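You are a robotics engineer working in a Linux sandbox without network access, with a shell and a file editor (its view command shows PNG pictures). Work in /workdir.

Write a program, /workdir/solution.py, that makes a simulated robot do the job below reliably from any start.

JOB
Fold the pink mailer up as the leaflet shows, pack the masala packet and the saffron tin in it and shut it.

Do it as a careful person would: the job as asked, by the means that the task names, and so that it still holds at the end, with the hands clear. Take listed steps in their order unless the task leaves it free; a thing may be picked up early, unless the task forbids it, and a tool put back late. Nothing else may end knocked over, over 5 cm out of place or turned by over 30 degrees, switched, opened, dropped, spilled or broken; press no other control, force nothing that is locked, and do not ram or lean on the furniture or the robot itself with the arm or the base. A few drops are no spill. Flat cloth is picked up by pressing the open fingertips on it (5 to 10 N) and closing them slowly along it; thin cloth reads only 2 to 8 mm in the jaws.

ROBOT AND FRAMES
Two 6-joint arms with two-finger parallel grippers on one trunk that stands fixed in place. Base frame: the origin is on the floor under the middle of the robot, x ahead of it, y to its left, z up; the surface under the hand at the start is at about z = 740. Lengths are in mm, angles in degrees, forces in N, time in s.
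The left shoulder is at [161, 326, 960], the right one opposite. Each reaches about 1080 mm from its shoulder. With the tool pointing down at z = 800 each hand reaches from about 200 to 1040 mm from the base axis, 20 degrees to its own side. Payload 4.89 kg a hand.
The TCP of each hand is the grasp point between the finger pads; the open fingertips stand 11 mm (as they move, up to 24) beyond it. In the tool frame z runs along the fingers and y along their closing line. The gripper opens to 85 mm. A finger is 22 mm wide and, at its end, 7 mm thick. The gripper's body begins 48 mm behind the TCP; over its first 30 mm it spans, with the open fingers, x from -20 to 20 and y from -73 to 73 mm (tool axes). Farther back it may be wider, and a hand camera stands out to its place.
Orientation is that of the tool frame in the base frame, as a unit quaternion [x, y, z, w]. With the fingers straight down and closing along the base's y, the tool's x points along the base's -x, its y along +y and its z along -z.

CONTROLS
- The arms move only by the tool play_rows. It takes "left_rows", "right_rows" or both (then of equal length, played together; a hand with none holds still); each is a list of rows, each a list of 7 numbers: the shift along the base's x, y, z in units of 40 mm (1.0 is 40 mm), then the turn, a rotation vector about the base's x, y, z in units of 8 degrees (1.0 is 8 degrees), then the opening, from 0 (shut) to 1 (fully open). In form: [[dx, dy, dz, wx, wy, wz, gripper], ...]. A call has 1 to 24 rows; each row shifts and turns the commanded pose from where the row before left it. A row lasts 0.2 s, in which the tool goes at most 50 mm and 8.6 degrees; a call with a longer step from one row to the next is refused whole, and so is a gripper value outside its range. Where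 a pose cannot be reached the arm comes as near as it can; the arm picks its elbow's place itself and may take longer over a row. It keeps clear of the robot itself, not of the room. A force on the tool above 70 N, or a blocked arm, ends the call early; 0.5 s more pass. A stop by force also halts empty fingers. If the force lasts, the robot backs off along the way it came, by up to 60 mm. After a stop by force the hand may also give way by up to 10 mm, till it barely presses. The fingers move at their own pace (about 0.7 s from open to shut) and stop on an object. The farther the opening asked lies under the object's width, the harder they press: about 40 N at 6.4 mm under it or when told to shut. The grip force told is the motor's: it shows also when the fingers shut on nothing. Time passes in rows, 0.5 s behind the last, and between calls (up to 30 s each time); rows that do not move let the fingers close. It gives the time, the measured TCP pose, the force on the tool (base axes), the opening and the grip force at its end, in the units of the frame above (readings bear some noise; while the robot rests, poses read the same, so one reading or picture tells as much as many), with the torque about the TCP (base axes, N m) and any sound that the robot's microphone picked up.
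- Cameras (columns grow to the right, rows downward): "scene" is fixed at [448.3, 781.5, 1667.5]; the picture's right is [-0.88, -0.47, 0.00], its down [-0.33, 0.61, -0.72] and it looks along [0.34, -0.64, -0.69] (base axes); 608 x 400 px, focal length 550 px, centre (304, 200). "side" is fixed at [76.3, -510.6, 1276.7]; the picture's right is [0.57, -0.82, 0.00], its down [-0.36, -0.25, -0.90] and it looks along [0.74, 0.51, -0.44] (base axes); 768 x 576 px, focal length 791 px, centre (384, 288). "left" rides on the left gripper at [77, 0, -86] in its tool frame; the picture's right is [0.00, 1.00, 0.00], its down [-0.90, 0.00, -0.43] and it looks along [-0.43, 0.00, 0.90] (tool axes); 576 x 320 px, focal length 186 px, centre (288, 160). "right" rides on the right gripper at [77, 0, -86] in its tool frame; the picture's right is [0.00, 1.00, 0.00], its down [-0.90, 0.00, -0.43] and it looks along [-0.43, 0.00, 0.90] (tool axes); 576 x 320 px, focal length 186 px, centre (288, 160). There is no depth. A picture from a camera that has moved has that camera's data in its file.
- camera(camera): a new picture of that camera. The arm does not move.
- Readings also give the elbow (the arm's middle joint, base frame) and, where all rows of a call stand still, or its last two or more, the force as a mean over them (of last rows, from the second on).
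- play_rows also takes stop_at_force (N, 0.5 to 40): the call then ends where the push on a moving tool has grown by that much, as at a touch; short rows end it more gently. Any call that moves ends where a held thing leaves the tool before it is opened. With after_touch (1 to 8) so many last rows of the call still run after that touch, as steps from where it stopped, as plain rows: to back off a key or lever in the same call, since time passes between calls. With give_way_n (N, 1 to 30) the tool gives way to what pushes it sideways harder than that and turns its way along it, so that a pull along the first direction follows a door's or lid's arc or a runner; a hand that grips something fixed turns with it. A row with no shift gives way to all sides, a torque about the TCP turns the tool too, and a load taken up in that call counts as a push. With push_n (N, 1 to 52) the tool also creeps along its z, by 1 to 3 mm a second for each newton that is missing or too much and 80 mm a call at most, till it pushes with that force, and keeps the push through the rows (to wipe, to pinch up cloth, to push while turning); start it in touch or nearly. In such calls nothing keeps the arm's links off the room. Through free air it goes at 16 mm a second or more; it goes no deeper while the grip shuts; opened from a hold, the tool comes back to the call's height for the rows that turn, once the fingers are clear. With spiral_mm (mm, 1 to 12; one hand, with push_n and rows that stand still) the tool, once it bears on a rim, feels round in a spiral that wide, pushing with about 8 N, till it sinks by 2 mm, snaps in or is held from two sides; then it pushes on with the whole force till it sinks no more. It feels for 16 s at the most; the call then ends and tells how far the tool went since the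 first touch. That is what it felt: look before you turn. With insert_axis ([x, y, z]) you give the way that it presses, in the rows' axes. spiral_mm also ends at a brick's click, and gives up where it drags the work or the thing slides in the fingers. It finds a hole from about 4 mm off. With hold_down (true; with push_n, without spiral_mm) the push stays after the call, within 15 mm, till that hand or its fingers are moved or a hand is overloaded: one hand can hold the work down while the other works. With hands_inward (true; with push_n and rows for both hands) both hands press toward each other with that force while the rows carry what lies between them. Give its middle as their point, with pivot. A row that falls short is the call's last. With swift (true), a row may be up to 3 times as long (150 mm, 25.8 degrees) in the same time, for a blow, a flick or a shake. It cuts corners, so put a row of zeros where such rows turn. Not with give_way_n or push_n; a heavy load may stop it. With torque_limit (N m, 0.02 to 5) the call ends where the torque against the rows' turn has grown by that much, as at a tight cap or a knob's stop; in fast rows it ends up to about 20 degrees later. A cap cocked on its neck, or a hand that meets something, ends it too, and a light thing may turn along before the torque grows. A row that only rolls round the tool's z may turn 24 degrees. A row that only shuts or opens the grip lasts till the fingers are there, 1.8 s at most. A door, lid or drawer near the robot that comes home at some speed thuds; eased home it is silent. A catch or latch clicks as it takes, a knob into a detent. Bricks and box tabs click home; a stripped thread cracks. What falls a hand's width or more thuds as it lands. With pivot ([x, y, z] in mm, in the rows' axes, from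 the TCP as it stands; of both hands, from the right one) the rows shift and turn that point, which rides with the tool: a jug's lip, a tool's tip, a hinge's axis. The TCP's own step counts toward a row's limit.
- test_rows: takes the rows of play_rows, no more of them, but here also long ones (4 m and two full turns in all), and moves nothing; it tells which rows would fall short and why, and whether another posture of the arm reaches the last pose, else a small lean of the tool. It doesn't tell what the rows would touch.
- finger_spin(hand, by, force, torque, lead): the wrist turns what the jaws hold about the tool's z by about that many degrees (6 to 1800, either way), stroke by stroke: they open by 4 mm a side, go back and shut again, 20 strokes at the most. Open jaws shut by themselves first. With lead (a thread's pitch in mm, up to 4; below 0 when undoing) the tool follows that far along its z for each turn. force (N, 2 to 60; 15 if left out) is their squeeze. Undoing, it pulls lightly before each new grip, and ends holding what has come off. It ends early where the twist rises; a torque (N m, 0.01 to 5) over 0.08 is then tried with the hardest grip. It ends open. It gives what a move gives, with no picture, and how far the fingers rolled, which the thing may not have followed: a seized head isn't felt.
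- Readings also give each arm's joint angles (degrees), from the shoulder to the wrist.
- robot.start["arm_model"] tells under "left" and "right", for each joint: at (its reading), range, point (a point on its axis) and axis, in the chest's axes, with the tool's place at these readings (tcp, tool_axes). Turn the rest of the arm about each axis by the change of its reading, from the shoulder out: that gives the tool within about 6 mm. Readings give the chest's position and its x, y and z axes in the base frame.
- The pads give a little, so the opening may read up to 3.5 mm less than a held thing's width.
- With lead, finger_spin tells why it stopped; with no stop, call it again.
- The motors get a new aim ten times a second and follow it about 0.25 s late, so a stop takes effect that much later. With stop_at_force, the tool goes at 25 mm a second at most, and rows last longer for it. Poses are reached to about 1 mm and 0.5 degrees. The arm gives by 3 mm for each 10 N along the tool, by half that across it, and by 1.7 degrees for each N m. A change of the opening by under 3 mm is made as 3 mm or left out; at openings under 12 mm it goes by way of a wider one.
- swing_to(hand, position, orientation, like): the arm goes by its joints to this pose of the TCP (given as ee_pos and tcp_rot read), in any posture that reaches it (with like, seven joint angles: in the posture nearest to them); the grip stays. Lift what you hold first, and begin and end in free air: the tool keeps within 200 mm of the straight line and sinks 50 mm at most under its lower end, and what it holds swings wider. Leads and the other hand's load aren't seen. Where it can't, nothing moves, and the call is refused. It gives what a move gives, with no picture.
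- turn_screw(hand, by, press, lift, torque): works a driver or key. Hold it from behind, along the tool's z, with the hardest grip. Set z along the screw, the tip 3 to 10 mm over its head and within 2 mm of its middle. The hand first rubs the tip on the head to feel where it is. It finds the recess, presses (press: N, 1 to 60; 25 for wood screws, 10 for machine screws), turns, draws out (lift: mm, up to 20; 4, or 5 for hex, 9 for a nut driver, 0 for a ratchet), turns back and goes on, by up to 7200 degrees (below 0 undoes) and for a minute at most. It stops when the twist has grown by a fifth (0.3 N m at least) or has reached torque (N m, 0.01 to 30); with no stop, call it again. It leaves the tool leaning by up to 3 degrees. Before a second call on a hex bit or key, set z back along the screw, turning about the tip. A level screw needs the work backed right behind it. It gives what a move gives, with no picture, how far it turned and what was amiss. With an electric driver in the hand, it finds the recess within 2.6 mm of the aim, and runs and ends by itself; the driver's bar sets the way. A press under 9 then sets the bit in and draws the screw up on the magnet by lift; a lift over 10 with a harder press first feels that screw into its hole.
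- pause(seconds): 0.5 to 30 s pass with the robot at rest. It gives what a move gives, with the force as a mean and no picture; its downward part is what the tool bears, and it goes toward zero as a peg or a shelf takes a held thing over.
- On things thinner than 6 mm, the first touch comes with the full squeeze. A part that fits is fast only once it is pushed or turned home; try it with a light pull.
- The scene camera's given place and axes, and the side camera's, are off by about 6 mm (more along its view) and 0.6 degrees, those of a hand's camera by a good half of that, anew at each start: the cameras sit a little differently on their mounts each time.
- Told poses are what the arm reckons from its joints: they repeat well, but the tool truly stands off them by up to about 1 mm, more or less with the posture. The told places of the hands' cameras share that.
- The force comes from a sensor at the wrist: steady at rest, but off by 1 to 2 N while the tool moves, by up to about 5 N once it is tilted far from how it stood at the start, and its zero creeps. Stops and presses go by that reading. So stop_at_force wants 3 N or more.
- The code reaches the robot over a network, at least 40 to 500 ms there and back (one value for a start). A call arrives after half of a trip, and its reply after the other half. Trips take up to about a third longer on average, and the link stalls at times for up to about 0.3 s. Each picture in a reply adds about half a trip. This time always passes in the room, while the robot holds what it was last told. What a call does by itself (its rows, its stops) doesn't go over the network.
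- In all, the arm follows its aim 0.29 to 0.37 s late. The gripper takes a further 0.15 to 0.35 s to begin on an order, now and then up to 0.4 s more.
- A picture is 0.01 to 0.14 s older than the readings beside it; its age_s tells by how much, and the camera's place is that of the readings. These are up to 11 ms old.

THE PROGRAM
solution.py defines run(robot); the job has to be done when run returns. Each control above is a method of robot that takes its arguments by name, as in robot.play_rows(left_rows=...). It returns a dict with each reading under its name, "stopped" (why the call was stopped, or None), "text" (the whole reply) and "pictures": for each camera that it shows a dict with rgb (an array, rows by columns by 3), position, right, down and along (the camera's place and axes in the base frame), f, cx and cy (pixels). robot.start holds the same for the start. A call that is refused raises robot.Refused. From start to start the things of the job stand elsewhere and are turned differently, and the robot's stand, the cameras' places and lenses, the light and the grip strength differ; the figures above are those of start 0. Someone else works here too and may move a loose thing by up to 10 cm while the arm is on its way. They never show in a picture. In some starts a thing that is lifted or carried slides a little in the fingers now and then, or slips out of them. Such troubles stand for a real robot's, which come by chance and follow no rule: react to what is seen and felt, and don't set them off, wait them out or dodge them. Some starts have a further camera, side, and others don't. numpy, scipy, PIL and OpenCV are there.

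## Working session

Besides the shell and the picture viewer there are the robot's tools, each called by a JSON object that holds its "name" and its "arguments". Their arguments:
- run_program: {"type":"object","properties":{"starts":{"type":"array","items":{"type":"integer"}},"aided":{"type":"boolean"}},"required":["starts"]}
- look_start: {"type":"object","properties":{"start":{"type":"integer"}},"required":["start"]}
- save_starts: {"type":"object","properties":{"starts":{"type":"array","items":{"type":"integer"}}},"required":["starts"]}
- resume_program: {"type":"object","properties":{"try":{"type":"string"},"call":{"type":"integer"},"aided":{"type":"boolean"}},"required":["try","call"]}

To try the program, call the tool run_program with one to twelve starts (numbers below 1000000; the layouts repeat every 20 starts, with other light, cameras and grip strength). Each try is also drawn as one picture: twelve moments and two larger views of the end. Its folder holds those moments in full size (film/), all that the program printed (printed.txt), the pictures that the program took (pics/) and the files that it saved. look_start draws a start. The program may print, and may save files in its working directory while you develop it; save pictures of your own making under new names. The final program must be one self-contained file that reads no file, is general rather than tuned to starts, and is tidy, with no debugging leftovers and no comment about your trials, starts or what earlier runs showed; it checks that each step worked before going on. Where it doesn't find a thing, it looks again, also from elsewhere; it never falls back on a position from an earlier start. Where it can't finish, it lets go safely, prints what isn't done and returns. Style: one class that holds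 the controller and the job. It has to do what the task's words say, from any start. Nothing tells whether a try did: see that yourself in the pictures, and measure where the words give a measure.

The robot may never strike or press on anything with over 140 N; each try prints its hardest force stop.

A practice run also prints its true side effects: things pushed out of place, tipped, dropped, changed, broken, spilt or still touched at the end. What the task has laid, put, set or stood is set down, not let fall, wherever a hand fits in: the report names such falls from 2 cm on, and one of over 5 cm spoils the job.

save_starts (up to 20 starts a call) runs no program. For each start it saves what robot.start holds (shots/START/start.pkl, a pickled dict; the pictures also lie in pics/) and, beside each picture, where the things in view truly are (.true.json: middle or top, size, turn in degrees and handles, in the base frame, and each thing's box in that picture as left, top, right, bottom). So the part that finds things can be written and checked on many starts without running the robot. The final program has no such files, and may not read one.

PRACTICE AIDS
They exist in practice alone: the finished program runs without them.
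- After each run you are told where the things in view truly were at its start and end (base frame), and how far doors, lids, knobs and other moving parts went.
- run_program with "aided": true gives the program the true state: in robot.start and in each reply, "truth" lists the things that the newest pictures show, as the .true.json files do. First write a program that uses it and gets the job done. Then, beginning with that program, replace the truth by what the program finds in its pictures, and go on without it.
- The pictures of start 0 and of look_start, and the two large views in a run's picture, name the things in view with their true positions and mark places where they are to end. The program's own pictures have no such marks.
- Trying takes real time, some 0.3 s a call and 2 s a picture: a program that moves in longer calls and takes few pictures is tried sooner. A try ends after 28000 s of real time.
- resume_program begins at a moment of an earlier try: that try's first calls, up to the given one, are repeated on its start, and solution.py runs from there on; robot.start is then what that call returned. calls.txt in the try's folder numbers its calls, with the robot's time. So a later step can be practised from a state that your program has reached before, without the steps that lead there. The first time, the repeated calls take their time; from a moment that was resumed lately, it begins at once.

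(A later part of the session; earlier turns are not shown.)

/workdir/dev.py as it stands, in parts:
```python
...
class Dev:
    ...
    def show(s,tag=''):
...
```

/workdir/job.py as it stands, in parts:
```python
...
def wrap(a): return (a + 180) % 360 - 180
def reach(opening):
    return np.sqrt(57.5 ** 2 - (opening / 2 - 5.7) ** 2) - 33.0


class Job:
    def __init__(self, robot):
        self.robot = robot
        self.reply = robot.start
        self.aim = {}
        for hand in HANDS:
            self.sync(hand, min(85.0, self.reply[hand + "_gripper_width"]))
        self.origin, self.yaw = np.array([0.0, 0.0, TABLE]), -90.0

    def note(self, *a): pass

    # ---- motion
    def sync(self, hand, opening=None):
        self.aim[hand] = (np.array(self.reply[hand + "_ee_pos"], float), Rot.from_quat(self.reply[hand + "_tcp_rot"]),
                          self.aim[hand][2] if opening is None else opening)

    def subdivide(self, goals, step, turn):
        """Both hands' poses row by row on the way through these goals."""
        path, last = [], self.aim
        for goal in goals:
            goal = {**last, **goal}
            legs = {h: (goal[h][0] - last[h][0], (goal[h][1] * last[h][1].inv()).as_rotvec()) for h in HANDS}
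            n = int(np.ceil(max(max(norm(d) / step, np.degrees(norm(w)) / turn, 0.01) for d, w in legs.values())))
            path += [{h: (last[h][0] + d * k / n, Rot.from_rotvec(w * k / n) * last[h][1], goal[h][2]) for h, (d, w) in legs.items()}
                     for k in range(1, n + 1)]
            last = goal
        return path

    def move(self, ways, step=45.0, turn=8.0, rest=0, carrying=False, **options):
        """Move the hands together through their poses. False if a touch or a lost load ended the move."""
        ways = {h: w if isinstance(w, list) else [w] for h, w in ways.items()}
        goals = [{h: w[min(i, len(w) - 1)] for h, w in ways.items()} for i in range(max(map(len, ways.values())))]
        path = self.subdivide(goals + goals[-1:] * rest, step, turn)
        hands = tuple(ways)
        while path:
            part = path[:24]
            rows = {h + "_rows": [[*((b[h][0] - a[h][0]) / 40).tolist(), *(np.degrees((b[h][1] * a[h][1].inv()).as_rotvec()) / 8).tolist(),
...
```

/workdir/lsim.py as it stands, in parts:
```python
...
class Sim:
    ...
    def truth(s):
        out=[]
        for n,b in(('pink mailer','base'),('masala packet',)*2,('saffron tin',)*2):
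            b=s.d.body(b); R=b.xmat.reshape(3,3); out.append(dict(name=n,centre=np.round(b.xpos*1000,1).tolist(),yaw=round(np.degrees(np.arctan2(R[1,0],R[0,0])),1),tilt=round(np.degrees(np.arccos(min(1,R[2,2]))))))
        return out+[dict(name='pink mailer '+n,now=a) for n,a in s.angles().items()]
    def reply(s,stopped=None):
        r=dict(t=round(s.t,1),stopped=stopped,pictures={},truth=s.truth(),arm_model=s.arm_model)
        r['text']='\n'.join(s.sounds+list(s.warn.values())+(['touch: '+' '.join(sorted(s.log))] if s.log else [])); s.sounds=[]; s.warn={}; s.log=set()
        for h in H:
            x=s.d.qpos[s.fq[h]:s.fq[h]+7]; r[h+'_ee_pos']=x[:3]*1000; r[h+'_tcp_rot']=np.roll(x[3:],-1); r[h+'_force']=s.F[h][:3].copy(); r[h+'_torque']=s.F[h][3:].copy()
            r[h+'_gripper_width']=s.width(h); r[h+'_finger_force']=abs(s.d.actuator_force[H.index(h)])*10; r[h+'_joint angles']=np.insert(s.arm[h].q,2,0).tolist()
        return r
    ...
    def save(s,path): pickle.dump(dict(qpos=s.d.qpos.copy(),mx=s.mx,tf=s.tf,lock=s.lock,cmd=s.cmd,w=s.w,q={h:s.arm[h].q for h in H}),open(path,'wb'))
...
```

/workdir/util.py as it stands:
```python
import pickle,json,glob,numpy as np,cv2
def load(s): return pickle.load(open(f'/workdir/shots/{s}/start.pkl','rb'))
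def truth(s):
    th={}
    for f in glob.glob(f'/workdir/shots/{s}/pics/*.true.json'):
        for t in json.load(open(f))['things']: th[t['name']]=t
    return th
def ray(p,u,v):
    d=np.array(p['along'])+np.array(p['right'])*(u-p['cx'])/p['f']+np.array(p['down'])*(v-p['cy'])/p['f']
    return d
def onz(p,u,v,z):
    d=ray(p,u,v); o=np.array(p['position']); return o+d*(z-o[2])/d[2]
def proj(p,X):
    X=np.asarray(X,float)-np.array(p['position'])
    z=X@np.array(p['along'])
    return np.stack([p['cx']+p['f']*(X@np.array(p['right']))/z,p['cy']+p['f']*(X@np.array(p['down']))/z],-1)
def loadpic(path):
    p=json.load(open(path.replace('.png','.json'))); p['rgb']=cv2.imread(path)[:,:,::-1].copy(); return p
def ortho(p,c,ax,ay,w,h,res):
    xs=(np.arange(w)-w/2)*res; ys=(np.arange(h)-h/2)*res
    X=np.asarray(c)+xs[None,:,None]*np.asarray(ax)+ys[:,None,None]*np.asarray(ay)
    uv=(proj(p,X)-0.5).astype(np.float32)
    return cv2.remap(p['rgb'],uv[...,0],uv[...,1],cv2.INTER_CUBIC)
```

View /workdir/v/s.png

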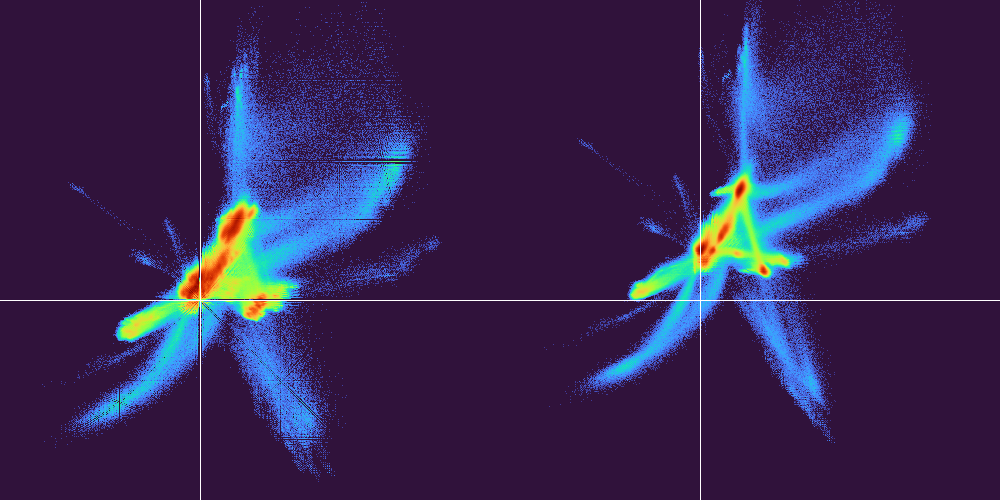

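```bash
cd /workdir && cat > vis.py <<'E'
import cv2
import numpy as np
from numpy.linalg import norm
from scipy.spatial.transform import Rotation as Rot

TABLE = 740.0
CARD = 3.0


def sin(a): return np.sin(np.radians(a))
def cos(a): return np.cos(np.radians(a))
def unit(v): return np.asarray(v, float) / np.linalg.norm(v)
def about_z(a): return Rot.from_euler("z", a, degrees=True)
def wrap(a): return (a + 180) % 360 - 180
def ramp(x, low, high): return np.clip((x - low) / (high - low), 0, 1)


def die_cut():
    """The blank's panels: name -> (parent, a point of the crease, its axis, outline)."""
    both = lambda half: half + [(-u, v) for u, v in half[::-1]]
    panels = {"base": (None, (0, 0), (1, 0), both([(88, -54), (88, 54)])),
              "front": ("base", (0, -54), (-1, 0), both([(85, -118), (85, -54)])),
              "back": ("base", (0, 54), (1, 0), both([(85, 54), (85, 119)])),
              "lid": ("back", (0, 119), (1, 0), both([(77, 119), (77, 223.6)])),
              "tuck": ("lid", (0, 223.6), (1, 0), both([(73, 223.6), (73, 265), (68, 277), (56, 281.6)]))}
    ear = [(85, 57), (133, 57), (133, 96), (100, 112), (85, 115)]
    strip = lambda a, b, half: [(a, -half), (b, -half), (b, half), (a, half)]
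    for side, hand in ((-1, "left"), (1, "right")):
        for name, parent, outline in (
                ("front ear", "front", [(u, -v) for u, v in ear]), ("back ear", "back", ear),
                ("wall", "base", strip(88, 153.2, 54)), ("rim", hand + " wall", strip(153.2, 160.1, 52)),
                ("lining", hand + " rim", strip(160.1, 222, 50)),
                ("wing", "lid", [(77, 121), (90, 123), (104, 131), (120, 147), (133, 167), (133, 196), (77, 218)])):
            panels[f"{hand} {name}"] = parent, (side * outline[0][0], 0), (0, -side), [(side * u, v) for u, v in outline]
    return panels


PANELS = die_cut()
CREASES = list(PANELS)[1:]


def turn_matrix(axis, angle):
    return cv2.Rodrigues(np.multiply(axis, np.radians(angle), dtype=float))[0]


def mailer_shape(state):
    """Each panel's outline in the middle of the card, with its normal."""
    frames, parts = {None: (turn_matrix((0, 0, 1), state["yaw"]), np.array([state["x"], state["y"], TABLE + CARD / 2]))}, []
    for name, (parent, point, axis, outline) in PANELS.items():
        R, t = frames[parent]
        fold = R @ turn_matrix((*axis, 0), state.get(name, 0.0))
        frames[name] = fold, t + (R - fold)[:, :2] @ point
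        parts.append((outline @ fold[:, :2].T + frames[name][1], fold[:, 2]))
    return parts


def item_shape(outline, height=19.0):
    corners = np.array([(u, v, z) for u, v in outline for z in (0, height)])
    return lambda s: [(corners @ turn_matrix((0, 0, 1), s["yaw"]).T + (s["x"], s["y"], s["z"]), np.zeros(3))]


SHAPES = {"mailer": mailer_shape,
          "masala packet": item_shape([(u, v) for u in (-44, 44) for v in (-25, 25)]),
          "saffron tin": item_shape([(25 * cos(a), 25 * sin(a)) for a in range(0, 360, 15)])}


def chroma(rgb):
    log = np.log(cv2.GaussianBlur(rgb.astype(np.float32), (0, 0), 0.6) + 6)
    return np.dstack([log[..., 0] - log[..., 1], log[..., 2] - log[..., 1], log[..., 0]])


def wood_tone(rgb):
    tone = chroma(rgb).reshape(-1, 3)
    return np.median(tone[(tone[:, 0] > 0.03) & (tone[:, 0] < 0.45) & (tone[:, 1] < -0.27) & (tone[:, 1] > -0.7) & (tone[:, 2] > 4.2)], axis=0)


def filled(mask):
    """The convex hulls of a mask's patches."""
    hulls = np.zeros(mask.shape, np.uint8)
    for contour in cv2.findContours(cv2.morphologyEx(mask.astype(np.uint8), cv2.MORPH_CLOSE, np.ones((3, 3))), cv2.RETR_EXTERNAL, cv2.CHAIN_APPROX_SIMPLE)[0]:
        cv2.fillConvexPoly(hulls, cv2.convexHull(contour), 1)
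    return hulls.astype(np.float32)


def segment(rgb, wood):
    """For each thing: where it shows, and where the picture tells whether it is there."""
    red, blue, light = np.moveaxis(chroma(rgb) - wood, 2, 0).astype(np.float32)
    rosy, grey = (0.867 * red + 0.5 * blue) / 0.3, (0.867 * blue - 0.5 * red) / 0.38
    lit = ramp(light, -1.5, -1.2)
    tin = filled((blue > 0.55) & (rosy > 1.3) & (blue - red > 0.35))
    packet = filled(((rosy > 0.9) & (grey < -0.6)) | (blue < -0.3))
    other = 1 - cv2.dilate(np.maximum(tin, packet), np.ones((3, 3)))
    pink = ramp(rosy, 0.15, 0.85) * ramp(grey, -0.4, -0.1) * ramp(light, -2.0, -1.7) * other
    backdrop = ramp(rosy, 0.85, 0.15) * ramp(grey, 0.85, 0.7) * lit * other
    return {"mailer": (pink, pink + backdrop), "masala packet": (packet, np.maximum(packet, lit)), "saffron tin": (tin, np.maximum(tin, lit)),
            "table": (ramp(grey, 0.45, 0.1) * ramp(rosy, 0.5, 0.3) * lit * other, ramp(rosy, 0.5, 0.3) * other)}


def placed(view, mount):
    """A view's camera as it truly sits: its place and its axes."""
    return view["position"] + view["axes"] @ mount[:3], view["axes"] @ cv2.Rodrigues(np.radians(mount[3:]))[0]


def project(view, mount, points):
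    position, axes = placed(view, mount)
    p = (points - position) @ axes
    return view["centre"] + view["f"] * p[..., :2] / np.maximum(p[..., 2:], 15)


def window(view, thing, mount, parts, grain, margin):
    """The part of a view round these parts, with pixels of about that grain."""
    points = np.vstack([p for p, _ in parts])
    per_mm = view["f"] / norm(points.mean(0) - view["position"])
    pixels, size = project(view, mount, points), view["seen"][thing][0].shape[::-1]
    low = np.clip(pixels.min(0) - margin * per_mm, 0, size).astype(int)
    high = np.clip(pixels.max(0) + margin * per_mm, 0, size).astype(int)
    cells = ((high - low) / max(1.0, grain * per_mm)).astype(int)
    if cells.min() < 4:
        return None
    shown, known = (cv2.resize(m[low[1]:high[1], low[0]:high[0]], tuple(cells), interpolation=cv2.INTER_AREA) for m in view["seen"][thing])
    return {**view, "low": low, "zoom": cells / (high - low), "shown": shown, "known": known}


def misfit(view, mount, parts):
    """The silhouette of the parts less what the window shows."""
    rows, columns = view["shown"].shape
    canvas = np.zeros((4 * rows, 4 * columns), np.uint8)
    position = placed(view, mount)[0]
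    faces = [p + n * CARD / 2 * np.sign((position - p[0]) @ n) for p, n in parts]
    pixels = ((project(view, mount, np.vstack(faces)) - view["low"]) * view["zoom"] * 4 - 0.5) * 16
    for face in np.split(pixels.round().astype(np.int32), np.cumsum([len(f) for f in faces])[:-1]):
        cv2.fillConvexPoly(canvas, cv2.convexHull(face), 255, shift=4)
    drawn = cv2.resize(canvas, (columns, rows), interpolation=cv2.INTER_AREA) / np.float32(255)
    return cv2.GaussianBlur(drawn * view["known"] - view["shown"], (0, 0), 0.8).ravel()


def fit(thing, views, mounts, guess, spread, grains=(8, 4, 2, 1), loose=None):
    """Fit a thing's silhouettes to the views. spread: how far each value may be off; loose: the same for the cameras' mounts."""
    names, loose = list(spread), loose or {}
    slot = {camera: len(names) + 6 * i for i, camera in enumerate(loose)}
    sigma = np.concatenate([list(spread.values()), *loose.values()])
    prior = np.concatenate([[guess[n] for n in names], np.zeros(6 * len(loose))])
    x = np.concatenate([prior[:len(names)], *(mounts[c] for c in loose)])
    nudge = np.array([0.5 if n in "xyz" else 0.3 if n == "yaw" else 0.6 for n in names] + [0.5, 0.5, 0.5, 0.1, 0.1, 0.2] * len(loose))
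    state = lambda x: {**guess, **dict(zip(names, x))}
    mount = lambda x, c: x[slot[c]:slot[c] + 6] if c in slot else mounts[c]
    for grain in grains:
        windows = [w for v in views if (w := window(v, thing, mount(x, v["camera"]), SHAPES[thing](state(x)), grain, 15 + 5 * grain))]
        for _ in range(6):
            trials = [x] + list(x + np.diag(nudge * grain))
            shapes = [SHAPES[thing](state(t)) for t in trials[:len(names) + 1]]
            H, g = np.diag(sigma ** -2.0), (x - prior) / sigma ** 2
            for w in windows:
                c = w["camera"]
                used = list(range(len(names))) + (list(range(slot[c], slot[c] + 6)) if c in slot else [])
                r = misfit(w, mount(x, c), shapes[0])
                J = np.array([misfit(w, mount(trials[i + 1], c), shapes[i + 1 if i < len(names) else 0]) - r for i in used]) / (nudge[used, None] * grain)
                weighted = J * (4 / (1 + (r / 0.4) ** 2))
                H[np.ix_(used, used)] += weighted @ J.T
                g[used] += weighted @ r
            change = -np.linalg.solve(H, g)
            x = x + change
            if np.abs(change / nudge).max() < 0.25 * grain:
                break
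    return state(x), {c: mount(x, c) for c in mounts}
E
cat > vdev.py <<'E'
from util import *
from vis import *
import time
np.set_printoptions(precision=1,suppress=True,linewidth=200)
def mkview(c,p,wood=None):
    wood=wood_tone(p['rgb']) if wood is None else wood
    return dict(camera=c,position=np.array(p['position'],float),axes=np.array([p['right'],p['down'],p['along']],float).T,f=p['f'],centre=np.array([p['cx'],p['cy']],float),seen=segment(p['rgb'],wood),rgb=p['rgb'])
def segim(v):
    s=v['seen']; im=np.zeros(v['rgb'].shape,np.float32)
    im+=s['mailer'][0][...,None]*(200,150,255); im+=(s['mailer'][1]-s['mailer'][0])[...,None]*(0,110,0); im+=s['masala packet'][0][...,None]*(0,0,255); im+=s['saffron tin'][0][...,None]*(255,0,0); im+=s['table'][0][...,None]*(0,40,90)
    return np.clip(im,0,255).astype(np.uint8)
def overlay(v,mount,parts,k=2,im=None):
    im=cv2.resize(v['rgb'][:,:,::-1],None,fx=k,fy=k,interpolation=cv2.INTER_CUBIC) if im is None else im
    pos=placed(v,mount)[0]
    for p,n in parts:
        q=project(v,mount,p+n*1.5*np.sign((pos-p[0])@n))*k-0.5
        cv2.polylines(im,[cv2.convexHull((q*16).round().astype(np.int32))],True,(0,255,0),1,cv2.LINE_AA,4)
    return im
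def grid(ims,cols,W=None):
    if W: ims=[cv2.resize(i,(W,int(i.shape[0]*W/i.shape[1])),interpolation=cv2.INTER_AREA) for i in ims]
    w=max(i.shape[1] for i in ims); rows=[]
    for a in range(0,len(ims),cols):
        r=ims[a:a+cols]; h=max(i.shape[0] for i in r); R=np.zeros((h,w*cols,3),np.uint8)
        for j,i in enumerate(r): R[:i.shape[0],j*w:j*w+i.shape[1]]=i
        rows.append(R)
    cv2.imwrite('/workdir/v/s.png',np.vstack(rows))
E
python3 - <<'E'
from vdev import *
ims=[]
for s in (2,8):
    for c,p in load(s)['pictures'].items(): ims.append(segim(mkview(c,p)))
for f in ('runs/015_start4/pics/121_right.png','runs/016_start4/pics/180_left.png','runs/019_start4/pics/239_left.png',sorted(glob.glob('runs/019_start4/pics/*scene.png'))[5]):
    ims.append(segim(mkview('x',loadpic(f))))
grid(ims,4,440)
E
```

```text
(no output)
```

View /workdir/v/s.png

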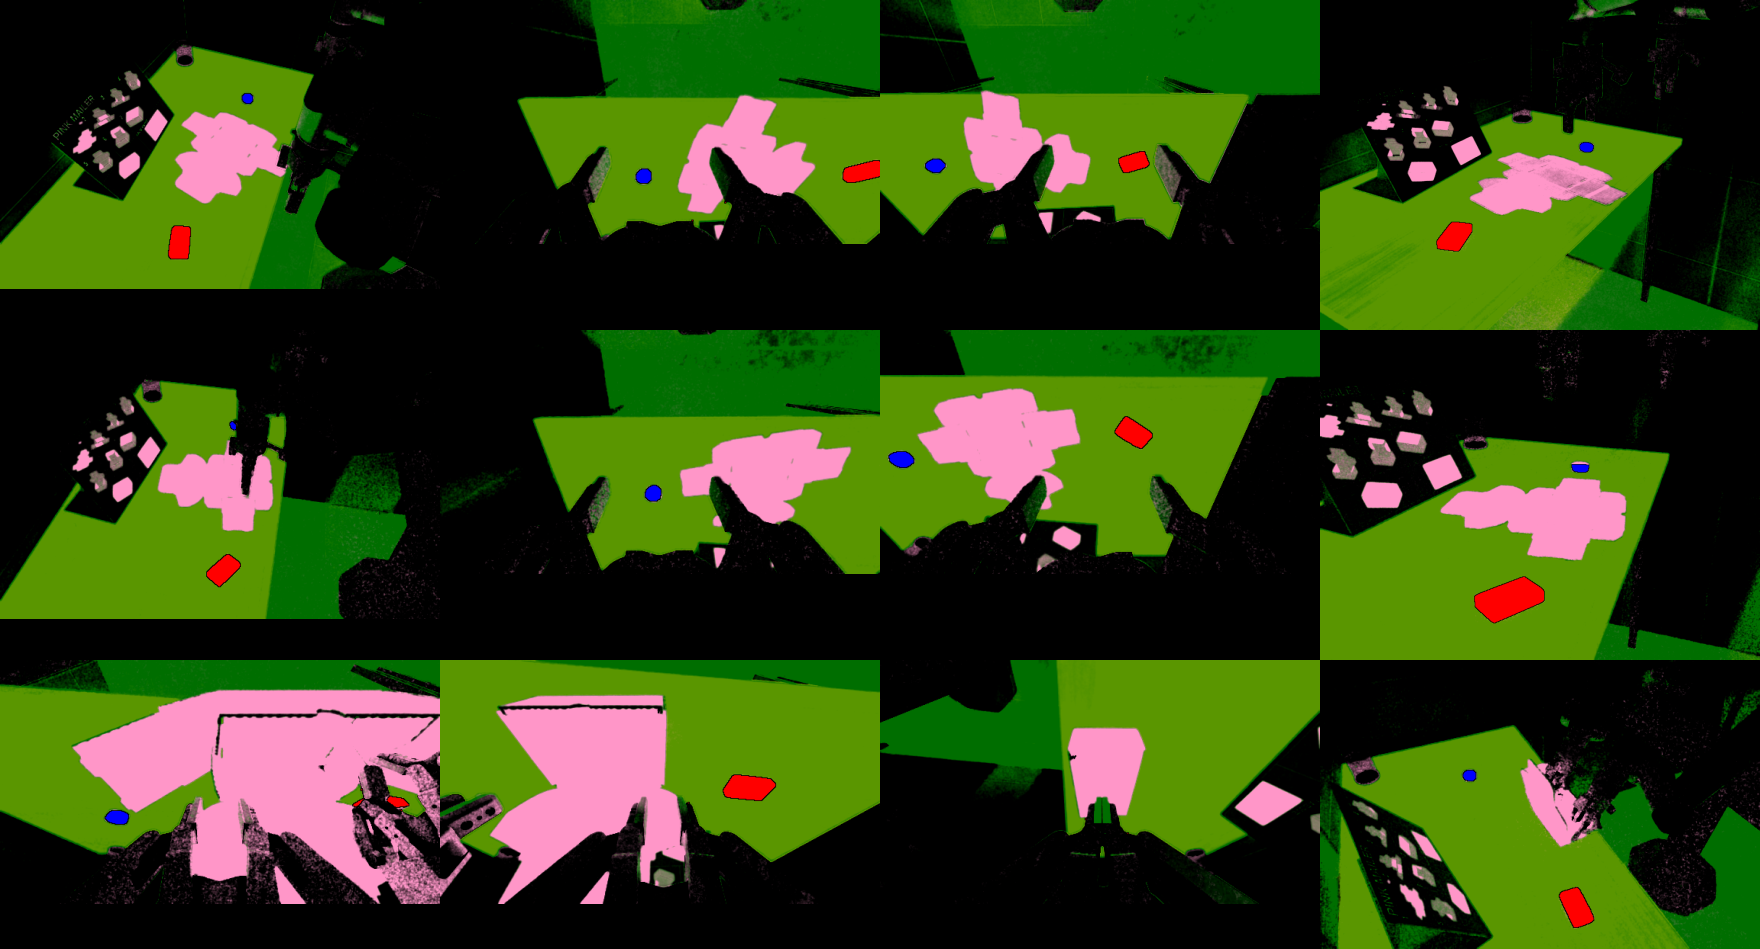

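```bash
cd /workdir && python3 - <<'E'
s=open('vis.py').read()
s=s.replace("ramp(light, -2.0, -1.7) * other","ramp(light, -1.4, -1.1) * other").replace("lit = ramp(light, -1.5, -1.2)","lit = ramp(light, -1.2, -0.9)")
s+='''

def reach(opening):
    """How far the fingertips stand beyond the TCP."""
    return np.sqrt(57.5 ** 2 - (opening / 2 - 5.7) ** 2) - 33.0


def hide_fingers(view, reply):
    """The shiny finger pads take on the colours around them: nothing is known where they show."""
    clear = np.ones(view["seen"]["mailer"][0].shape, np.float32)
    for hand in ("left", "right"):
        half, tip = reply[hand + "_gripper_width"] / 2, reach(reply[hand + "_gripper_width"])
        for side in (-1, 1):
            pad = [(x, side * y, z) for x in (-14, 14) for y in (half - 3, half + 12) for z in (tip - 50, tip + 3)]
            pad = Rot.from_quat(reply[hand + "_tcp_rot"]).apply(pad) + reply[hand + "_ee_pos"]
            if ((pad - view["position"]) @ view["axes"][:, 2]).min() > 15:
                cv2.fillConvexPoly(clear, cv2.convexHull(project(view, np.zeros(6), pad).astype(np.int32)), 0)
    view["seen"] = {thing: (shown * clear, known * clear) for thing, (shown, known) in view["seen"].items()}
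    return view


def cost(thing, windows, mounts, state):
    parts = SHAPES[thing](state)
    return sum(np.abs(misfit(w, mounts[w["camera"]], parts)).sum() for w in windows)


def plan_view(views, mounts, thing, height, xs, ys):
    """What the views show of a thing on a level plane: where it shows, and how many of them can tell."""
    plane = np.dstack([*np.meshgrid(xs, ys, indexing="ij"), np.full((len(xs), len(ys)), height)])
    total = np.zeros((2, len(xs), len(ys)), np.float32)
    for view in views:
        pixels = (project(view, mounts[view["camera"]], plane) - 0.5).astype(np.float32)
        total += [cv2.remap(m, pixels, None, cv2.INTER_LINEAR) for m in view["seen"][thing]]
    return total


def search_blank(views, mounts):
    xs, ys = np.arange(200, 1400, 6.0), np.arange(-800, 800, 6.0)
    shown, known = plan_view(views, mounts, "mailer", TABLE + CARD, xs, ys)
    votes, best = (2 * shown - known) / np.maximum(known, 1), []
    for yaw in range(-180, 180, 5):
        stencil = np.zeros((101, 101), np.float32)
        for outline, _ in mailer_shape({"x": 0, "y": 0, "yaw": yaw}):
            cv2.fillConvexPoly(stencil, (outline[:, 1::-1] / 6 + 50).round().astype(np.int32), 1)
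        score = cv2.matchTemplate(votes, stencil, cv2.TM_CCORR) / stencil.sum()
        i, j = np.unravel_index(score.argmax(), score.shape)
        best.append((score[i, j], {"x": xs[i + 50], "y": ys[j + 50], "yaw": float(yaw)}))
    return max(best, key=lambda b: b[0])
'''
open('vis.py','w').write(s)
E
cat > c2.py <<'E'
from vdev import *
LOOSE={'left':[3,3,4,.3,.3,.3],'right':[3,3,4,.3,.3,.3],'scene':[5,5,8,.5,.5,.5],'side':[5,5,8,.5,.5,.5]}
def tpose(th):
    P=mailer_shape(dict(x=0,y=0,yaw=0)); m=th['pink mailer']; return m['centre'][0],m['centre'][1],m['yaw']
out={}
for s in range(20):
    st=load(s); th=truth(s); t=time.time()
    views=[hide_fingers(mkview(c,p),st) for c,p in st['pictures'].items()]
    mounts={c:np.zeros(6) for c in LOOSE}
    sc,g=search_blank(views,mounts); t1=time.time()
    e,mounts=fit('mailer',views,mounts,g,dict(x=20,y=20,yaw=8),loose=LOOSE)
    T=tpose(th); print(s,f'{sc:.2f}',np.array([e['x']-T[0],e['y']-T[1],wrap(e['yaw']-T[2])]),' '.join(f"{c[:2]}{mounts[c][:3]}{mounts[c][3:]}" for c in LOOSE),f'{t1-t:.1f} {time.time()-t1:.1f}')
    out[s]=(e,mounts)
pickle.dump(out,open('ck/flat.pkl','wb'))
E
python3 c2.py
```

```text
0 0.91 [ 5.6  9.5 -0.3] le[ 8.8 19.1  5.4][0.4 0.5 0.7] ri[6.4 9.4 8.2][1.4 0.7 0.9] sc[-24.8  16.2  21.2][0.4 0.3 0.4] si[-11.1   7.6  29.1][0.3 0.5 0.7] 0.2 0.5
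1 0.89 [17.2 11.  -0.6] le[ 4.1 20.3  8.2][-0.   0.6  0.2] ri[13.4 14.7 11.4][ 0.4 -0.4  0.2] sc[-9.6  8.4 16.4][0.4 1.  0.6] si[-20.    4.8  11.5][0.6 0.2 0.2] 0.2 0.5
2 0.87 [ 5.6 16.   0.1] le[ 4.7 12.5  1.4][0.4 0.5 0. ] ri[15.8 12.2  7.1][ 0.3  0.8 -0.2] sc[-18.4  15.   -3.7][ 1.   0.7 -0.4] si[-18.3  11.5  14.8][ 0.3  0.3 -0. ] 0.1 0.4
3 0.91 [ 5.6 13.  -0.8] le[ 4.7 11.8  7.5][1.1 0.4 0.7] ri[13.6 12.8  4.2][0.5 0.6 0.3] sc[-11.1  -0.9  28.8][ 1.3  1.  -0.1] si[-12.8  12.    0.1][0.3 0.5 0.2] 0.1 0.5
4 0.90 [ 8.5  7.7 -1.2] le[ 2.4 16.6  7.5][ 0.1 -0.2  1. ] ri[8.4 4.3 9.4][0.5 0.3 0.7] sc[-22.5  19.1  -7.5][0.4 1.  0.5] si[-19.3   5.3  13.3][0.3 0.6 0.9] 0.2 0.6
5 0.90 [ 4.8 15.2 -0.1] le[11.8  9.6  0.5][0.4 0.2 0.3] ri[ 9.4 11.8 18.4][ 0.7  0.5 -0.1] sc[-16.9  22.9   0.1][ 0.5  0.5 -0.1] si[-11.8  10.1  14.9][ 0.4  0.1 -0.1] 0.2 0.4
6 0.89 [ 2.6 16.3 -0.6] le[ 9.9 15.8  0.4][0.9 0.1 0.5] ri[13.9 11.5 -4. ][ 1.1 -0.2  0.4] sc[-23.4  18.9   9.4][ 0.7  0.3 -0.6] si[-12.2  14.9  18.3][ 0.3  0.  -0.1] 0.1 0.4
7 0.92 [-1.4  4.9 -0.1] le[ 2.7 11.8 -4.1][0.7 0.8 1. ] ri[4.1 9.1 8.2][1.1 0.1 0.1] sc[-18.9  23.5   9.6][0.7 0.5 0.5] si[-9.   8.2  6.5][0.2 0.4 0.6] 0.1 0.5
8 0.89 [ 5.   8.3 -0.6] le[ 3.4 15.9  4.6][1.  0.5 0.7] ri[10.5  8.5  4.8][1.  0.3 0.7] sc[-22.8  19.8   9.9][ 0.3  0.5 -0.3] si[-15.7   3.9  13.4][0.4 0.7 0.3] 0.1 0.5
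9 0.83 [ 7.9 11.9 -0.4] le[ 1.2 19.3  4.7][0.9 0.9 0.5] ri[13.7 11.   3.8][1.  0.2 0.5] sc[-11.3  21.7  12.5][0.5 0.7 0. ] si[-11.7   6.1  21.6][0.6 0.4 0. ] 0.1 0.5
10 0.91 [12.3 12.4 -0.7] le[ 8.9 18.1  5.7][0.4 0.6 0.9] ri[11.2 16.3  2.8][ 1.2 -0.   0.5] sc[-18.5  16.6  13. ][0.5 0.8 0.8] si[-14.1  10.   24.2][ 0.3 -0.1  0.1] 0.2 0.5
11 0.86 [-0.1 17.1 -0.4] le[15.4 15.3 -7.6][0.3 0.5 0.4] ri[12.  14.8 13.3][1.3 0.8 0.2] sc[-15.7  25.    6.2][0.4 0.8 0.2] si[-7.8  9.9 10.1][0.5 0.1 0.2] 0.1 0.4
12 0.87 [11.1  9.  -0.2] le[ 6.7 14.3 -1.8][0.2 0.4 0.6] ri[10.5 12.  11.8][0.2 0.2 0.2] sc[-10.7  15.4  13.5][ 0.3  1.1 -0. ] si[-22.4  24.3  36.2][0.4 0.4 0.4] 0.1 0.5
13 0.90 [ 4.8 13.  -0.3] le[ 3.2 18.9 -7. ][0.8 0.6 0.3] ri[ 9.  12.7  1.1][1.2 0.7 0.2] sc[-23.2  14.9  16.1][0.5 0.7 0.5] si[-20.   13.2   5.8][ 0.1  0.6 -0.2] 0.1 0.4
14 0.92 [ 3.1 13.2 -0.2] le[ 4.6 13.4 -3.7][ 1.   0.4 -0.1] ri[11.3 13.8 -7.8][ 1.   0.2 -0.3] sc[-20.1  19.4   4.9][ 0.5  1.  -0.1] si[-0.4 10.5  5.8][0.3 0.1 0.1] 0.2 0.4
15 0.90 [ 6.1 12.  -0.9] le[ 4.6 16.9  3.1][1.1 0.5 1.2] ri[10.8 10.1  3.3][0.9 0.5 0.2] sc[-17.5  12.1  13.5][0.2 1.1 0.6] si[-23.5   8.3  15. ][ 0.2  0.1 -0. ] 0.1 0.5
16 0.88 [10.   9.7 -0.6] le[ 2.  18.3 -2.6][0.3 0.7 0.5] ri[ 6.  17.3  8.7][0.7 0.5 0. ] sc[-7.1  3.8 26.4][1.  0.8 0.6] si[-20.    3.2  11.7][0.3 0.6 0.1] 0.2 0.5
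17 0.94 [ 4.6 12.3 -0.7] le[ 3.1 16.4  6.1][-0.1  0.4  1.2] ri[18.5  9.8 13.9][ 1.1 -0.   0.9] sc[-11.6  13.6  13.2][0.9 0.6 0.7] si[-16.4   9.4  15.3][0.2 0.4 0.4] 0.2 0.5
18 0.84 [ 5.  16.2  0.1] le[14.5 14.5 -4.1][0.8 0.5 0.6] ri[16.1  4.7 14.4][0.1 0.7 0.4] sc[-14.9  18.5  12.8][ 1.7  0.7 -1.1] si[-9.5 12.1  7.6][0.3 0.2 0.1] 0.2 0.5
19 0.83 [ 8.4 13.6 -0.5] le[11.3 18.4  5.4][1.  0.3 0.9] ri[14.5 12.   3.5][ 1.1 -0.1  0.6] sc[-15.4  14.   12.4][ 1.4 -0.2  0.8] si[-20.4  24.7  50.1][0.3 0.2 0.5] 0.1 0.5
```

```bash
cd /workdir && python3 - <<'E'
s=open('vis.py').read()
a=s.index('def misfit'); b=s.index('def reach')
s=s[:a]+'''def corners(view, mount, parts):
    """Where the corners of the parts' near faces lie in a window."""
    position = placed(view, mount)[0]
    faces = np.vstack([p + n * CARD / 2 * np.sign((view["position"] - p[0]) @ n) for p, n in parts])
    return (project(view, mount, faces) - view["low"]) * view["zoom"] - 0.5


def silhouette(view, pixels, parts):
    """The parts drawn into a window, and the corner pairs that bound each of them."""
    rows, columns = view["shown"].shape
    canvas, sides, first = np.zeros((4 * rows, 4 * columns), np.uint8), [], 0
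    for points, _ in parts:
        hull = first + cv2.convexHull(pixels[first:first + len(points)].astype(np.float32), returnPoints=False).ravel()
        cv2.fillConvexPoly(canvas, (pixels[hull] * 64 + 24).round().astype(np.int32), 255, shift=4)
        sides += zip(hull, np.roll(hull, -1))
        first += len(points)
    return cv2.resize(canvas, (columns, rows), interpolation=cv2.INTER_AREA) / np.float32(255), np.array(sides)


def outline_errors(view, pixels, moves, parts):
    """Along the parts' silhouette: how far it sticks out of what the window shows, how that changes with each move, and how sure it is."""
    drawn, sides = silhouette(view, pixels, parts)
    run = pixels[sides[:, 1]] - pixels[sides[:, 0]]
    length = norm(run, axis=1) + 1e-9
    count = np.ceil(np.minimum(length, 600) / 2).astype(int)
    side = np.repeat(np.arange(len(sides)), count)
    share = np.concatenate([(np.arange(n) + 0.5) / n for n in count])[:, None]
    along = lambda p: p[..., sides[side, 0], :] * (1 - share) + p[..., sides[side, 1], :] * share
    points, outward = along(pixels), (run[:, ::-1] * (1, -1) / length[:, None])[side]
    across = (points[:, None] + np.arange(-2.5, 3)[:, None] * outward[:, None]).astype(np.float32)
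    drawn, shown, known = (cv2.remap(m, across, None, cv2.INTER_LINEAR) for m in (drawn, view["shown"], view["known"]))
    error = (drawn * known - shown).sum(1)
    sure = (drawn[:, 4] < 0.2) * ramp(known[:, 1:5].mean(1), 0.4, 1.0) * (length / count)[side]
    return error, (along(moves) * outward).sum(2), sure


def fit(thing, views, mounts, guess, spread, grains=(8, 4, 2, 1), loose=None):
    """Fit a thing's silhouettes to the views. spread: how far each value may be off; loose: the same for the cameras' mounts."""
    names, loose = list(spread), loose or {}
    slot = {camera: len(names) + 6 * i for i, camera in enumerate(loose)}
    sigma = np.concatenate([list(spread.values()), *loose.values()])
    prior = np.concatenate([[guess[n] for n in names], np.zeros(6 * len(loose))])
    x = np.concatenate([prior[:len(names)], *(mounts[c] for c in loose)])
    state = lambda x: {**guess, **dict(zip(names, x))}
    mount = lambda x, c: x[slot[c]:slot[c] + 6] if c in slot else mounts[c]
    for grain in grains:
        windows = [w for v in views if (w := window(v, thing, mount(x, v["camera"]), SHAPES[thing](state(x)), grain, 15 + 5 * grain))]
        for _ in range(8):
            trials = x + 0.01 * np.eye(len(x))
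            parts = SHAPES[thing](state(x))
            shapes = [SHAPES[thing](state(t)) for t in trials[:len(names)]] + [parts] * (6 * len(loose))
            H, g = np.diag(sigma ** -2.0), (x - prior) / sigma ** 2
            for w in windows:
                pixels = corners(w, mount(x, w["camera"]), parts)
                moves = (np.array([corners(w, mount(t, w["camera"]), s) for t, s in zip(trials, shapes)]) - pixels) / 0.01
                error, J, sure = outline_errors(w, pixels, moves, parts)
                weighted = J * (0.2 * sure / (1 + error ** 2))
                H, g = H + weighted @ J.T, g + weighted @ error
            change = -np.linalg.solve(H, g)
            x = x + change
            if np.abs(change).max() < 0.1 * grain:
                break
    return state(x), {c: mount(x, c) for c in mounts}


'''+s[b:]
s=s.replace('''    position = placed(view, mount)[0]
    faces = np.vstack''','''    faces = np.vstack''')
s=s.replace('''    return sum(np.abs(misfit(w, mounts[w["camera"]], parts)).sum() for w in windows)''','''    return sum(np.abs(silhouette(w, corners(w, mounts[w["camera"]], parts), parts)[0] * w["known"] - w["shown"]).sum() for w in windows)''')
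open('vis.py','w').write(s)
E
python3 c2.py
```

```text
0 0.91 [-4.5  1.5  0.4] le[-1.1  0.9  2.9][ 0.3  0.3 -0. ] ri[ 1.1 -3.3 -0.6][0.6 0.2 0.1] sc[ 0.   1.8 15.5][-0.2 -0.3 -0.1] si[-0.3 -1.5 10.6][-0.5 -0.2  0.4] 0.2 0.4
1 0.89 [ 0.3  1.8 -0.2] le[-1.9  1.5  5.3][-0.3  0.  -0.2] ri[ 2.4 -2.   5.1][ 0.  -0.3 -0.2] sc[-4.3 -0.8  2.2][-0.8  0.1  0.5] si[4.3 0.8 5.2][ 0.3 -0.2  0.1] 0.2 0.4
2 0.87 [-5.6  2.5 -0. ] le[-3.6  0.4  0.6][ 0.1 -0.1 -0.1] ri[ 5.2 -0.5 -0.6][ 0.1  0.3 -0.1] sc[ 2.4 -2.5 -1.9][ 0.4  0.4 -0.2] si[-0.8 -3.7  4.7][-0.3  0.3  0.1] 0.1 0.4
3 0.91 [-3.4 -0.4 -0.6] le[-5.2 -3.6  6.3][ 0.4 -0.2  0.2] ri[ 3.6  1.6 -2.9][ 0.1  0.1 -0. ] sc[ 1.8 -5.  13.8][ 0.4 -0.1 -0.1] si[1.1 0.8 6.2][-0.1  0.3  0. ] 0.1 0.4
4 0.90 [-0.8  1.5 -0.3] le[-4.1  1.3  3.1][-0.3  0.   0. ] ri[ 4.5 -3.   2.2][ 0.   0.1 -0.1] sc[ 1.4  1.6 -3.6][-0.2 -0.   0.1] si[ 1.4 -2.9  7.3][-0.2 -0.1  0.3] 0.1 0.4
5 0.90 [-4.3  1.9 -0.1] le[-0.9 -1.6 -0.3][ 0.1 -0.1  0. ] ri[ 1.9 -1.1 11.4][ 0.2 -0.1 -0.1] sc[0.1 5.2 4.6][-0.1  0.2 -0. ] si[ 0.9 -0.9 12.9][ 0.   0.1 -0.1] 0.1 0.3
6 0.89 [-1.8  5.1 -0.5] le[-0.8  1.1  2.6][-0.1 -0.1 -0. ] ri[ 3.4 -1.1 -4. ][ 0.  -0.2  0.1] sc[ 0.9 -0.3  8.1][ 0.1 -0.3 -0.6] si[ 1.8  2.9 13.4][-0.2 -0.2 -0.2] 0.1 0.4
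7 0.92 [-4.7 -0.4  0.3] le[-0.5 -1.   1.7][-0.   0.2  0.3] ri[ 1.  -0.3  4. ][ 0.2 -0.2 -0.2] sc[-0.5  1.5  7.9][-0.4 -0.2  0.1] si[ 1.9 -1.6  2. ][-0.4  0.   0.5] 0.1 0.4
8 0.89 [-1.8  1.5 -0.1] le[-1.3 -0.6  4.3][ 0.1  0.2 -0. ] ri[ 4.3 -1.   1.4][0.2 0.2 0.2] sc[ 0.9 -1.9  6.8][-0.5 -0.1 -0.4] si[ 1.3 -5.   9.2][-0.1  0.1  0. ] 0.1 0.4
9 0.83 [-0.1  3.1 -0.2] le[-2.6  3.5  7.4][0.  0.1 0.1] ri[ 6.7 -1.6 -3.1][ 0.1 -0.1  0.1] sc[7.5 3.3 8.6][-0.3  0.2 -0.1] si[ 3.8 -2.8 17.1][ 0.3  0.2 -0.1] 0.1 0.4
10 0.91 [ 2.4  1.8 -0.2] le[1.6 0.9 5.8][-0.3  0.2  0.3] ri[ 2.   0.2 -0.7][ 0.  -0.1  0.1] sc[5.4 1.  4.1][-0.2  0.2  0.4] si[ 4.1 -2.1 15.1][-0.1 -0.4 -0.1] 0.1 0.3
11 0.86 [-8.4  0.9 -0.2] le[-0.6  0.2  0.5][ 0.1 -0.1 -0.2] ri[ 2.3 -0.8  5.1][ 0.3 -0.  -0.1] sc[1.8 5.3 5.1][-0.2  0.6  0.2] si[ 0.9 -2.4 11.4][0.3 0.2 0.1] 0.1 0.2
12 0.87 [-0.5 -0.2 -0. ] le[ 0.6 -1.4 -2.3][-0.1 -0.2  0.1] ri[2.6 1.9 3.1][-0.  -0.1 -0.1] sc[-0.6  2.3 -3.1][-0.7  0.5  0.1] si[ 1.8 -0.7 18.7][-0.6 -0.   0.2] 0.1 0.5
13 0.90 [-1.9  3.3  0.2] le[-2.2  1.6 -1.9][-0.2 -0.1 -0.3] ri[ 3.7 -1.8 -0.2][0.1 0.3 0.1] sc[ 0.3 -2.2 12. ][-0.1  0.   0.2] si[-0.7  0.1  2. ][-0.5  0.1 -0.2] 0.1 0.3
14 0.92 [-0.5  2.5 -0.2] le[-1.8  1.2  0.4][ 0.  -0.2 -0.2] ri[ 2.7  0.4 -6. ][-0.1  0.1 -0.2] sc[-0.9  1.7  4.8][-0.   0.2  0.2] si[ 0.9  4.9 12. ][0.1 0.2 0.1] 0.2 0.3
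15 0.90 [-0.7  4.8 -0.1] le[-2.3 -0.8  4.9][0.2 0.2 0.3] ri[ 5.3 -1.1  1.8][ 0.1  0.3 -0.2] sc[ 4.2 -1.5  8.8][-0.5  0.3  0.3] si[-0.7 -7.7  8.3][-0.3 -0.4 -0.1] 0.1 0.3
16 0.88 [-2.1  2.1 -0.2] le[-3.3  0.8 -2.8][-0.2  0.2 -0. ] ri[2.6 0.5 2.3][-0.   0.1 -0.1] sc[-4.8 -3.3 12.1][0.1 0.2 0.5] si[ 1.3 -4.4  8. ][ 0.   0.2 -0. ] 0.1 0.3
17 0.94 [-4.8  2.4  0. ] le[-3.8  0.5  7.6][-0.4 -0.2  0.2] ri[ 8.1 -2.   9.1][ 0.2 -0.   0. ] sc[ 6.6 -3.8  8.9][0.1 0.2 0. ] si[ 3.5 -2.9  8.4][-0.1  0.   0. ] 0.1 0.4
18 0.84 [-2.9  1.3  0.3] le[ 0.5  1.4 -2.5][0.3 0.1 0.1] ri[ 3.9 -1.4  4.2][-0.   0.   0.1] sc[ 3.5 -4.4 15.1][ 0.8  0.4 -1. ] si[ 2.  -2.8  6.5][-0.   0.2  0. ] 0.1 0.3
19 0.83 [-0.3  4.  -0. ] le[1.2 0.  4.8][0.  0.2 0.2] ri[ 3.4 -2.9  3.2][0.1 0.1 0.1] sc[ 4.9 -3.9  2.7][ 0.4 -0.8  0.4] si[ 1.7 -4.  20.5][-0.6 -0.2  0.2] 0.1 0.3
```

```bash
cd /workdir && cat > c3.py <<'E'
from vdev import *
out=pickle.load(open('ck/flat.pkl','rb'))
res=0.4; us=np.arange(-240,240,res); vs=np.arange(-130,295,res)
A=np.zeros((len(vs),len(us))); K=A.copy(); C=np.zeros(A.shape+(3,)); KC=A.copy()
Z={c:np.zeros(6) for c in ('left','right','scene','side')}
for s in range(20):
    st=load(s)
    for c in ('left','right'):
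        v=hide_fingers(mkview(c,st['pictures'][c]),st)
        e,_=fit('mailer',[v],Z,out[s][0],dict(x=20,y=20,yaw=8))
        U,V=np.meshgrid(us,vs); X=np.dstack([U,V,0*U+743])@turn_matrix((0,0,1),e['yaw']).T+(e['x'],e['y'],0)
        px=(project(v,Z[c],X)-0.5).astype(np.float32)
        a,k=(cv2.remap(m,px,None,cv2.INTER_LINEAR) for m in v['seen']['mailer'])
        w=(300/np.linalg.norm(X-v['position'],axis=2))**6
        A+=a*w;K+=k*w; kk=cv2.dilate(k,np.ones((9,9)))>0.8; C+=cv2.remap(v['rgb'],px,None,cv2.INTER_CUBIC)*(w*kk)[...,None]; KC+=w*kk
A=(A+A[:,::-1])/(K+K[:,::-1]+1e-6); C=(C+C[:,::-1])/(KC+KC[:,::-1]+1e-6)[...,None]
np.save('ck/avg.npy',A)
im=np.clip((C[:,:,::-1]-100)*2.0,0,255).astype(np.uint8)
cs=cv2.findContours((A>0.5).astype(np.uint8),cv2.RETR_EXTERNAL,cv2.CHAIN_APPROX_NONE)[0]; c=max(cs,key=len)
p=cv2.approxPolyDP(c,1.8,True)[:,0]*res+(us[0],vs[0]); print(p[p[:,0]>-5].round(1).tolist())
im=cv2.resize(im[:,560:],None,fx=1.3,fy=1.3)
for o,_ in mailer_shape(dict(x=0,y=0,yaw=0)):
    cv2.polylines(im,[((((o[:,:2]-(us[560],vs[0]))/res+.5)*1.3-.5)*16).round().astype(np.int32)],True,(0,120,0),1,cv2.LINE_AA,4)
cv2.imwrite('v/s.png',im)
E
python3 c3.py
```

```text
[[46.4, 283.2], [55.6, 282.0], [63.6, 278.0], [67.6, 274.0], [71.6, 266.0], [72.8, 260.0], [72.8, 230.8], [73.6, 227.2], [78.8, 218.8], [84.0, 214.8], [124.4, 200.4], [129.6, 197.6], [132.4, 193.2], [132.4, 167.2], [128.4, 158.4], [110.4, 136.8], [101.6, 129.6], [88.8, 122.4], [87.2, 119.2], [90.4, 117.2], [104.4, 116.0], [110.4, 114.4], [128.4, 104.4], [132.8, 100.4], [134.0, 96.8], [134.4, 83.6], [133.6, 58.8], [135.2, 56.8], [149.2, 55.6], [156.0, 52.0], [160.8, 51.2], [216.4, 48.8], [220.8, 46.0], [224.0, 34.4], [224.0, 22.4], [221.6, 14.8], [221.2, 4.8], [221.6, -14.8], [224.0, -22.4], [224.0,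 -33.2], [220.4, -46.4], [218.0, -48.0], [213.2, -48.8], [158.4, -50.8], [148.4, -55.2], [134.0, -56.4], [132.8, -58.0], [134.0, -65.2], [134.0, -96.4], [133.2, -99.2], [128.4, -103.6], [108.0, -114.4], [88.4, -116.0], [81.6, -118.0], [14.8, -118.0], [10.0, -115.6], [5.6, -110.0], [0.8, -108.0], [-4.8, -109.2]]
```

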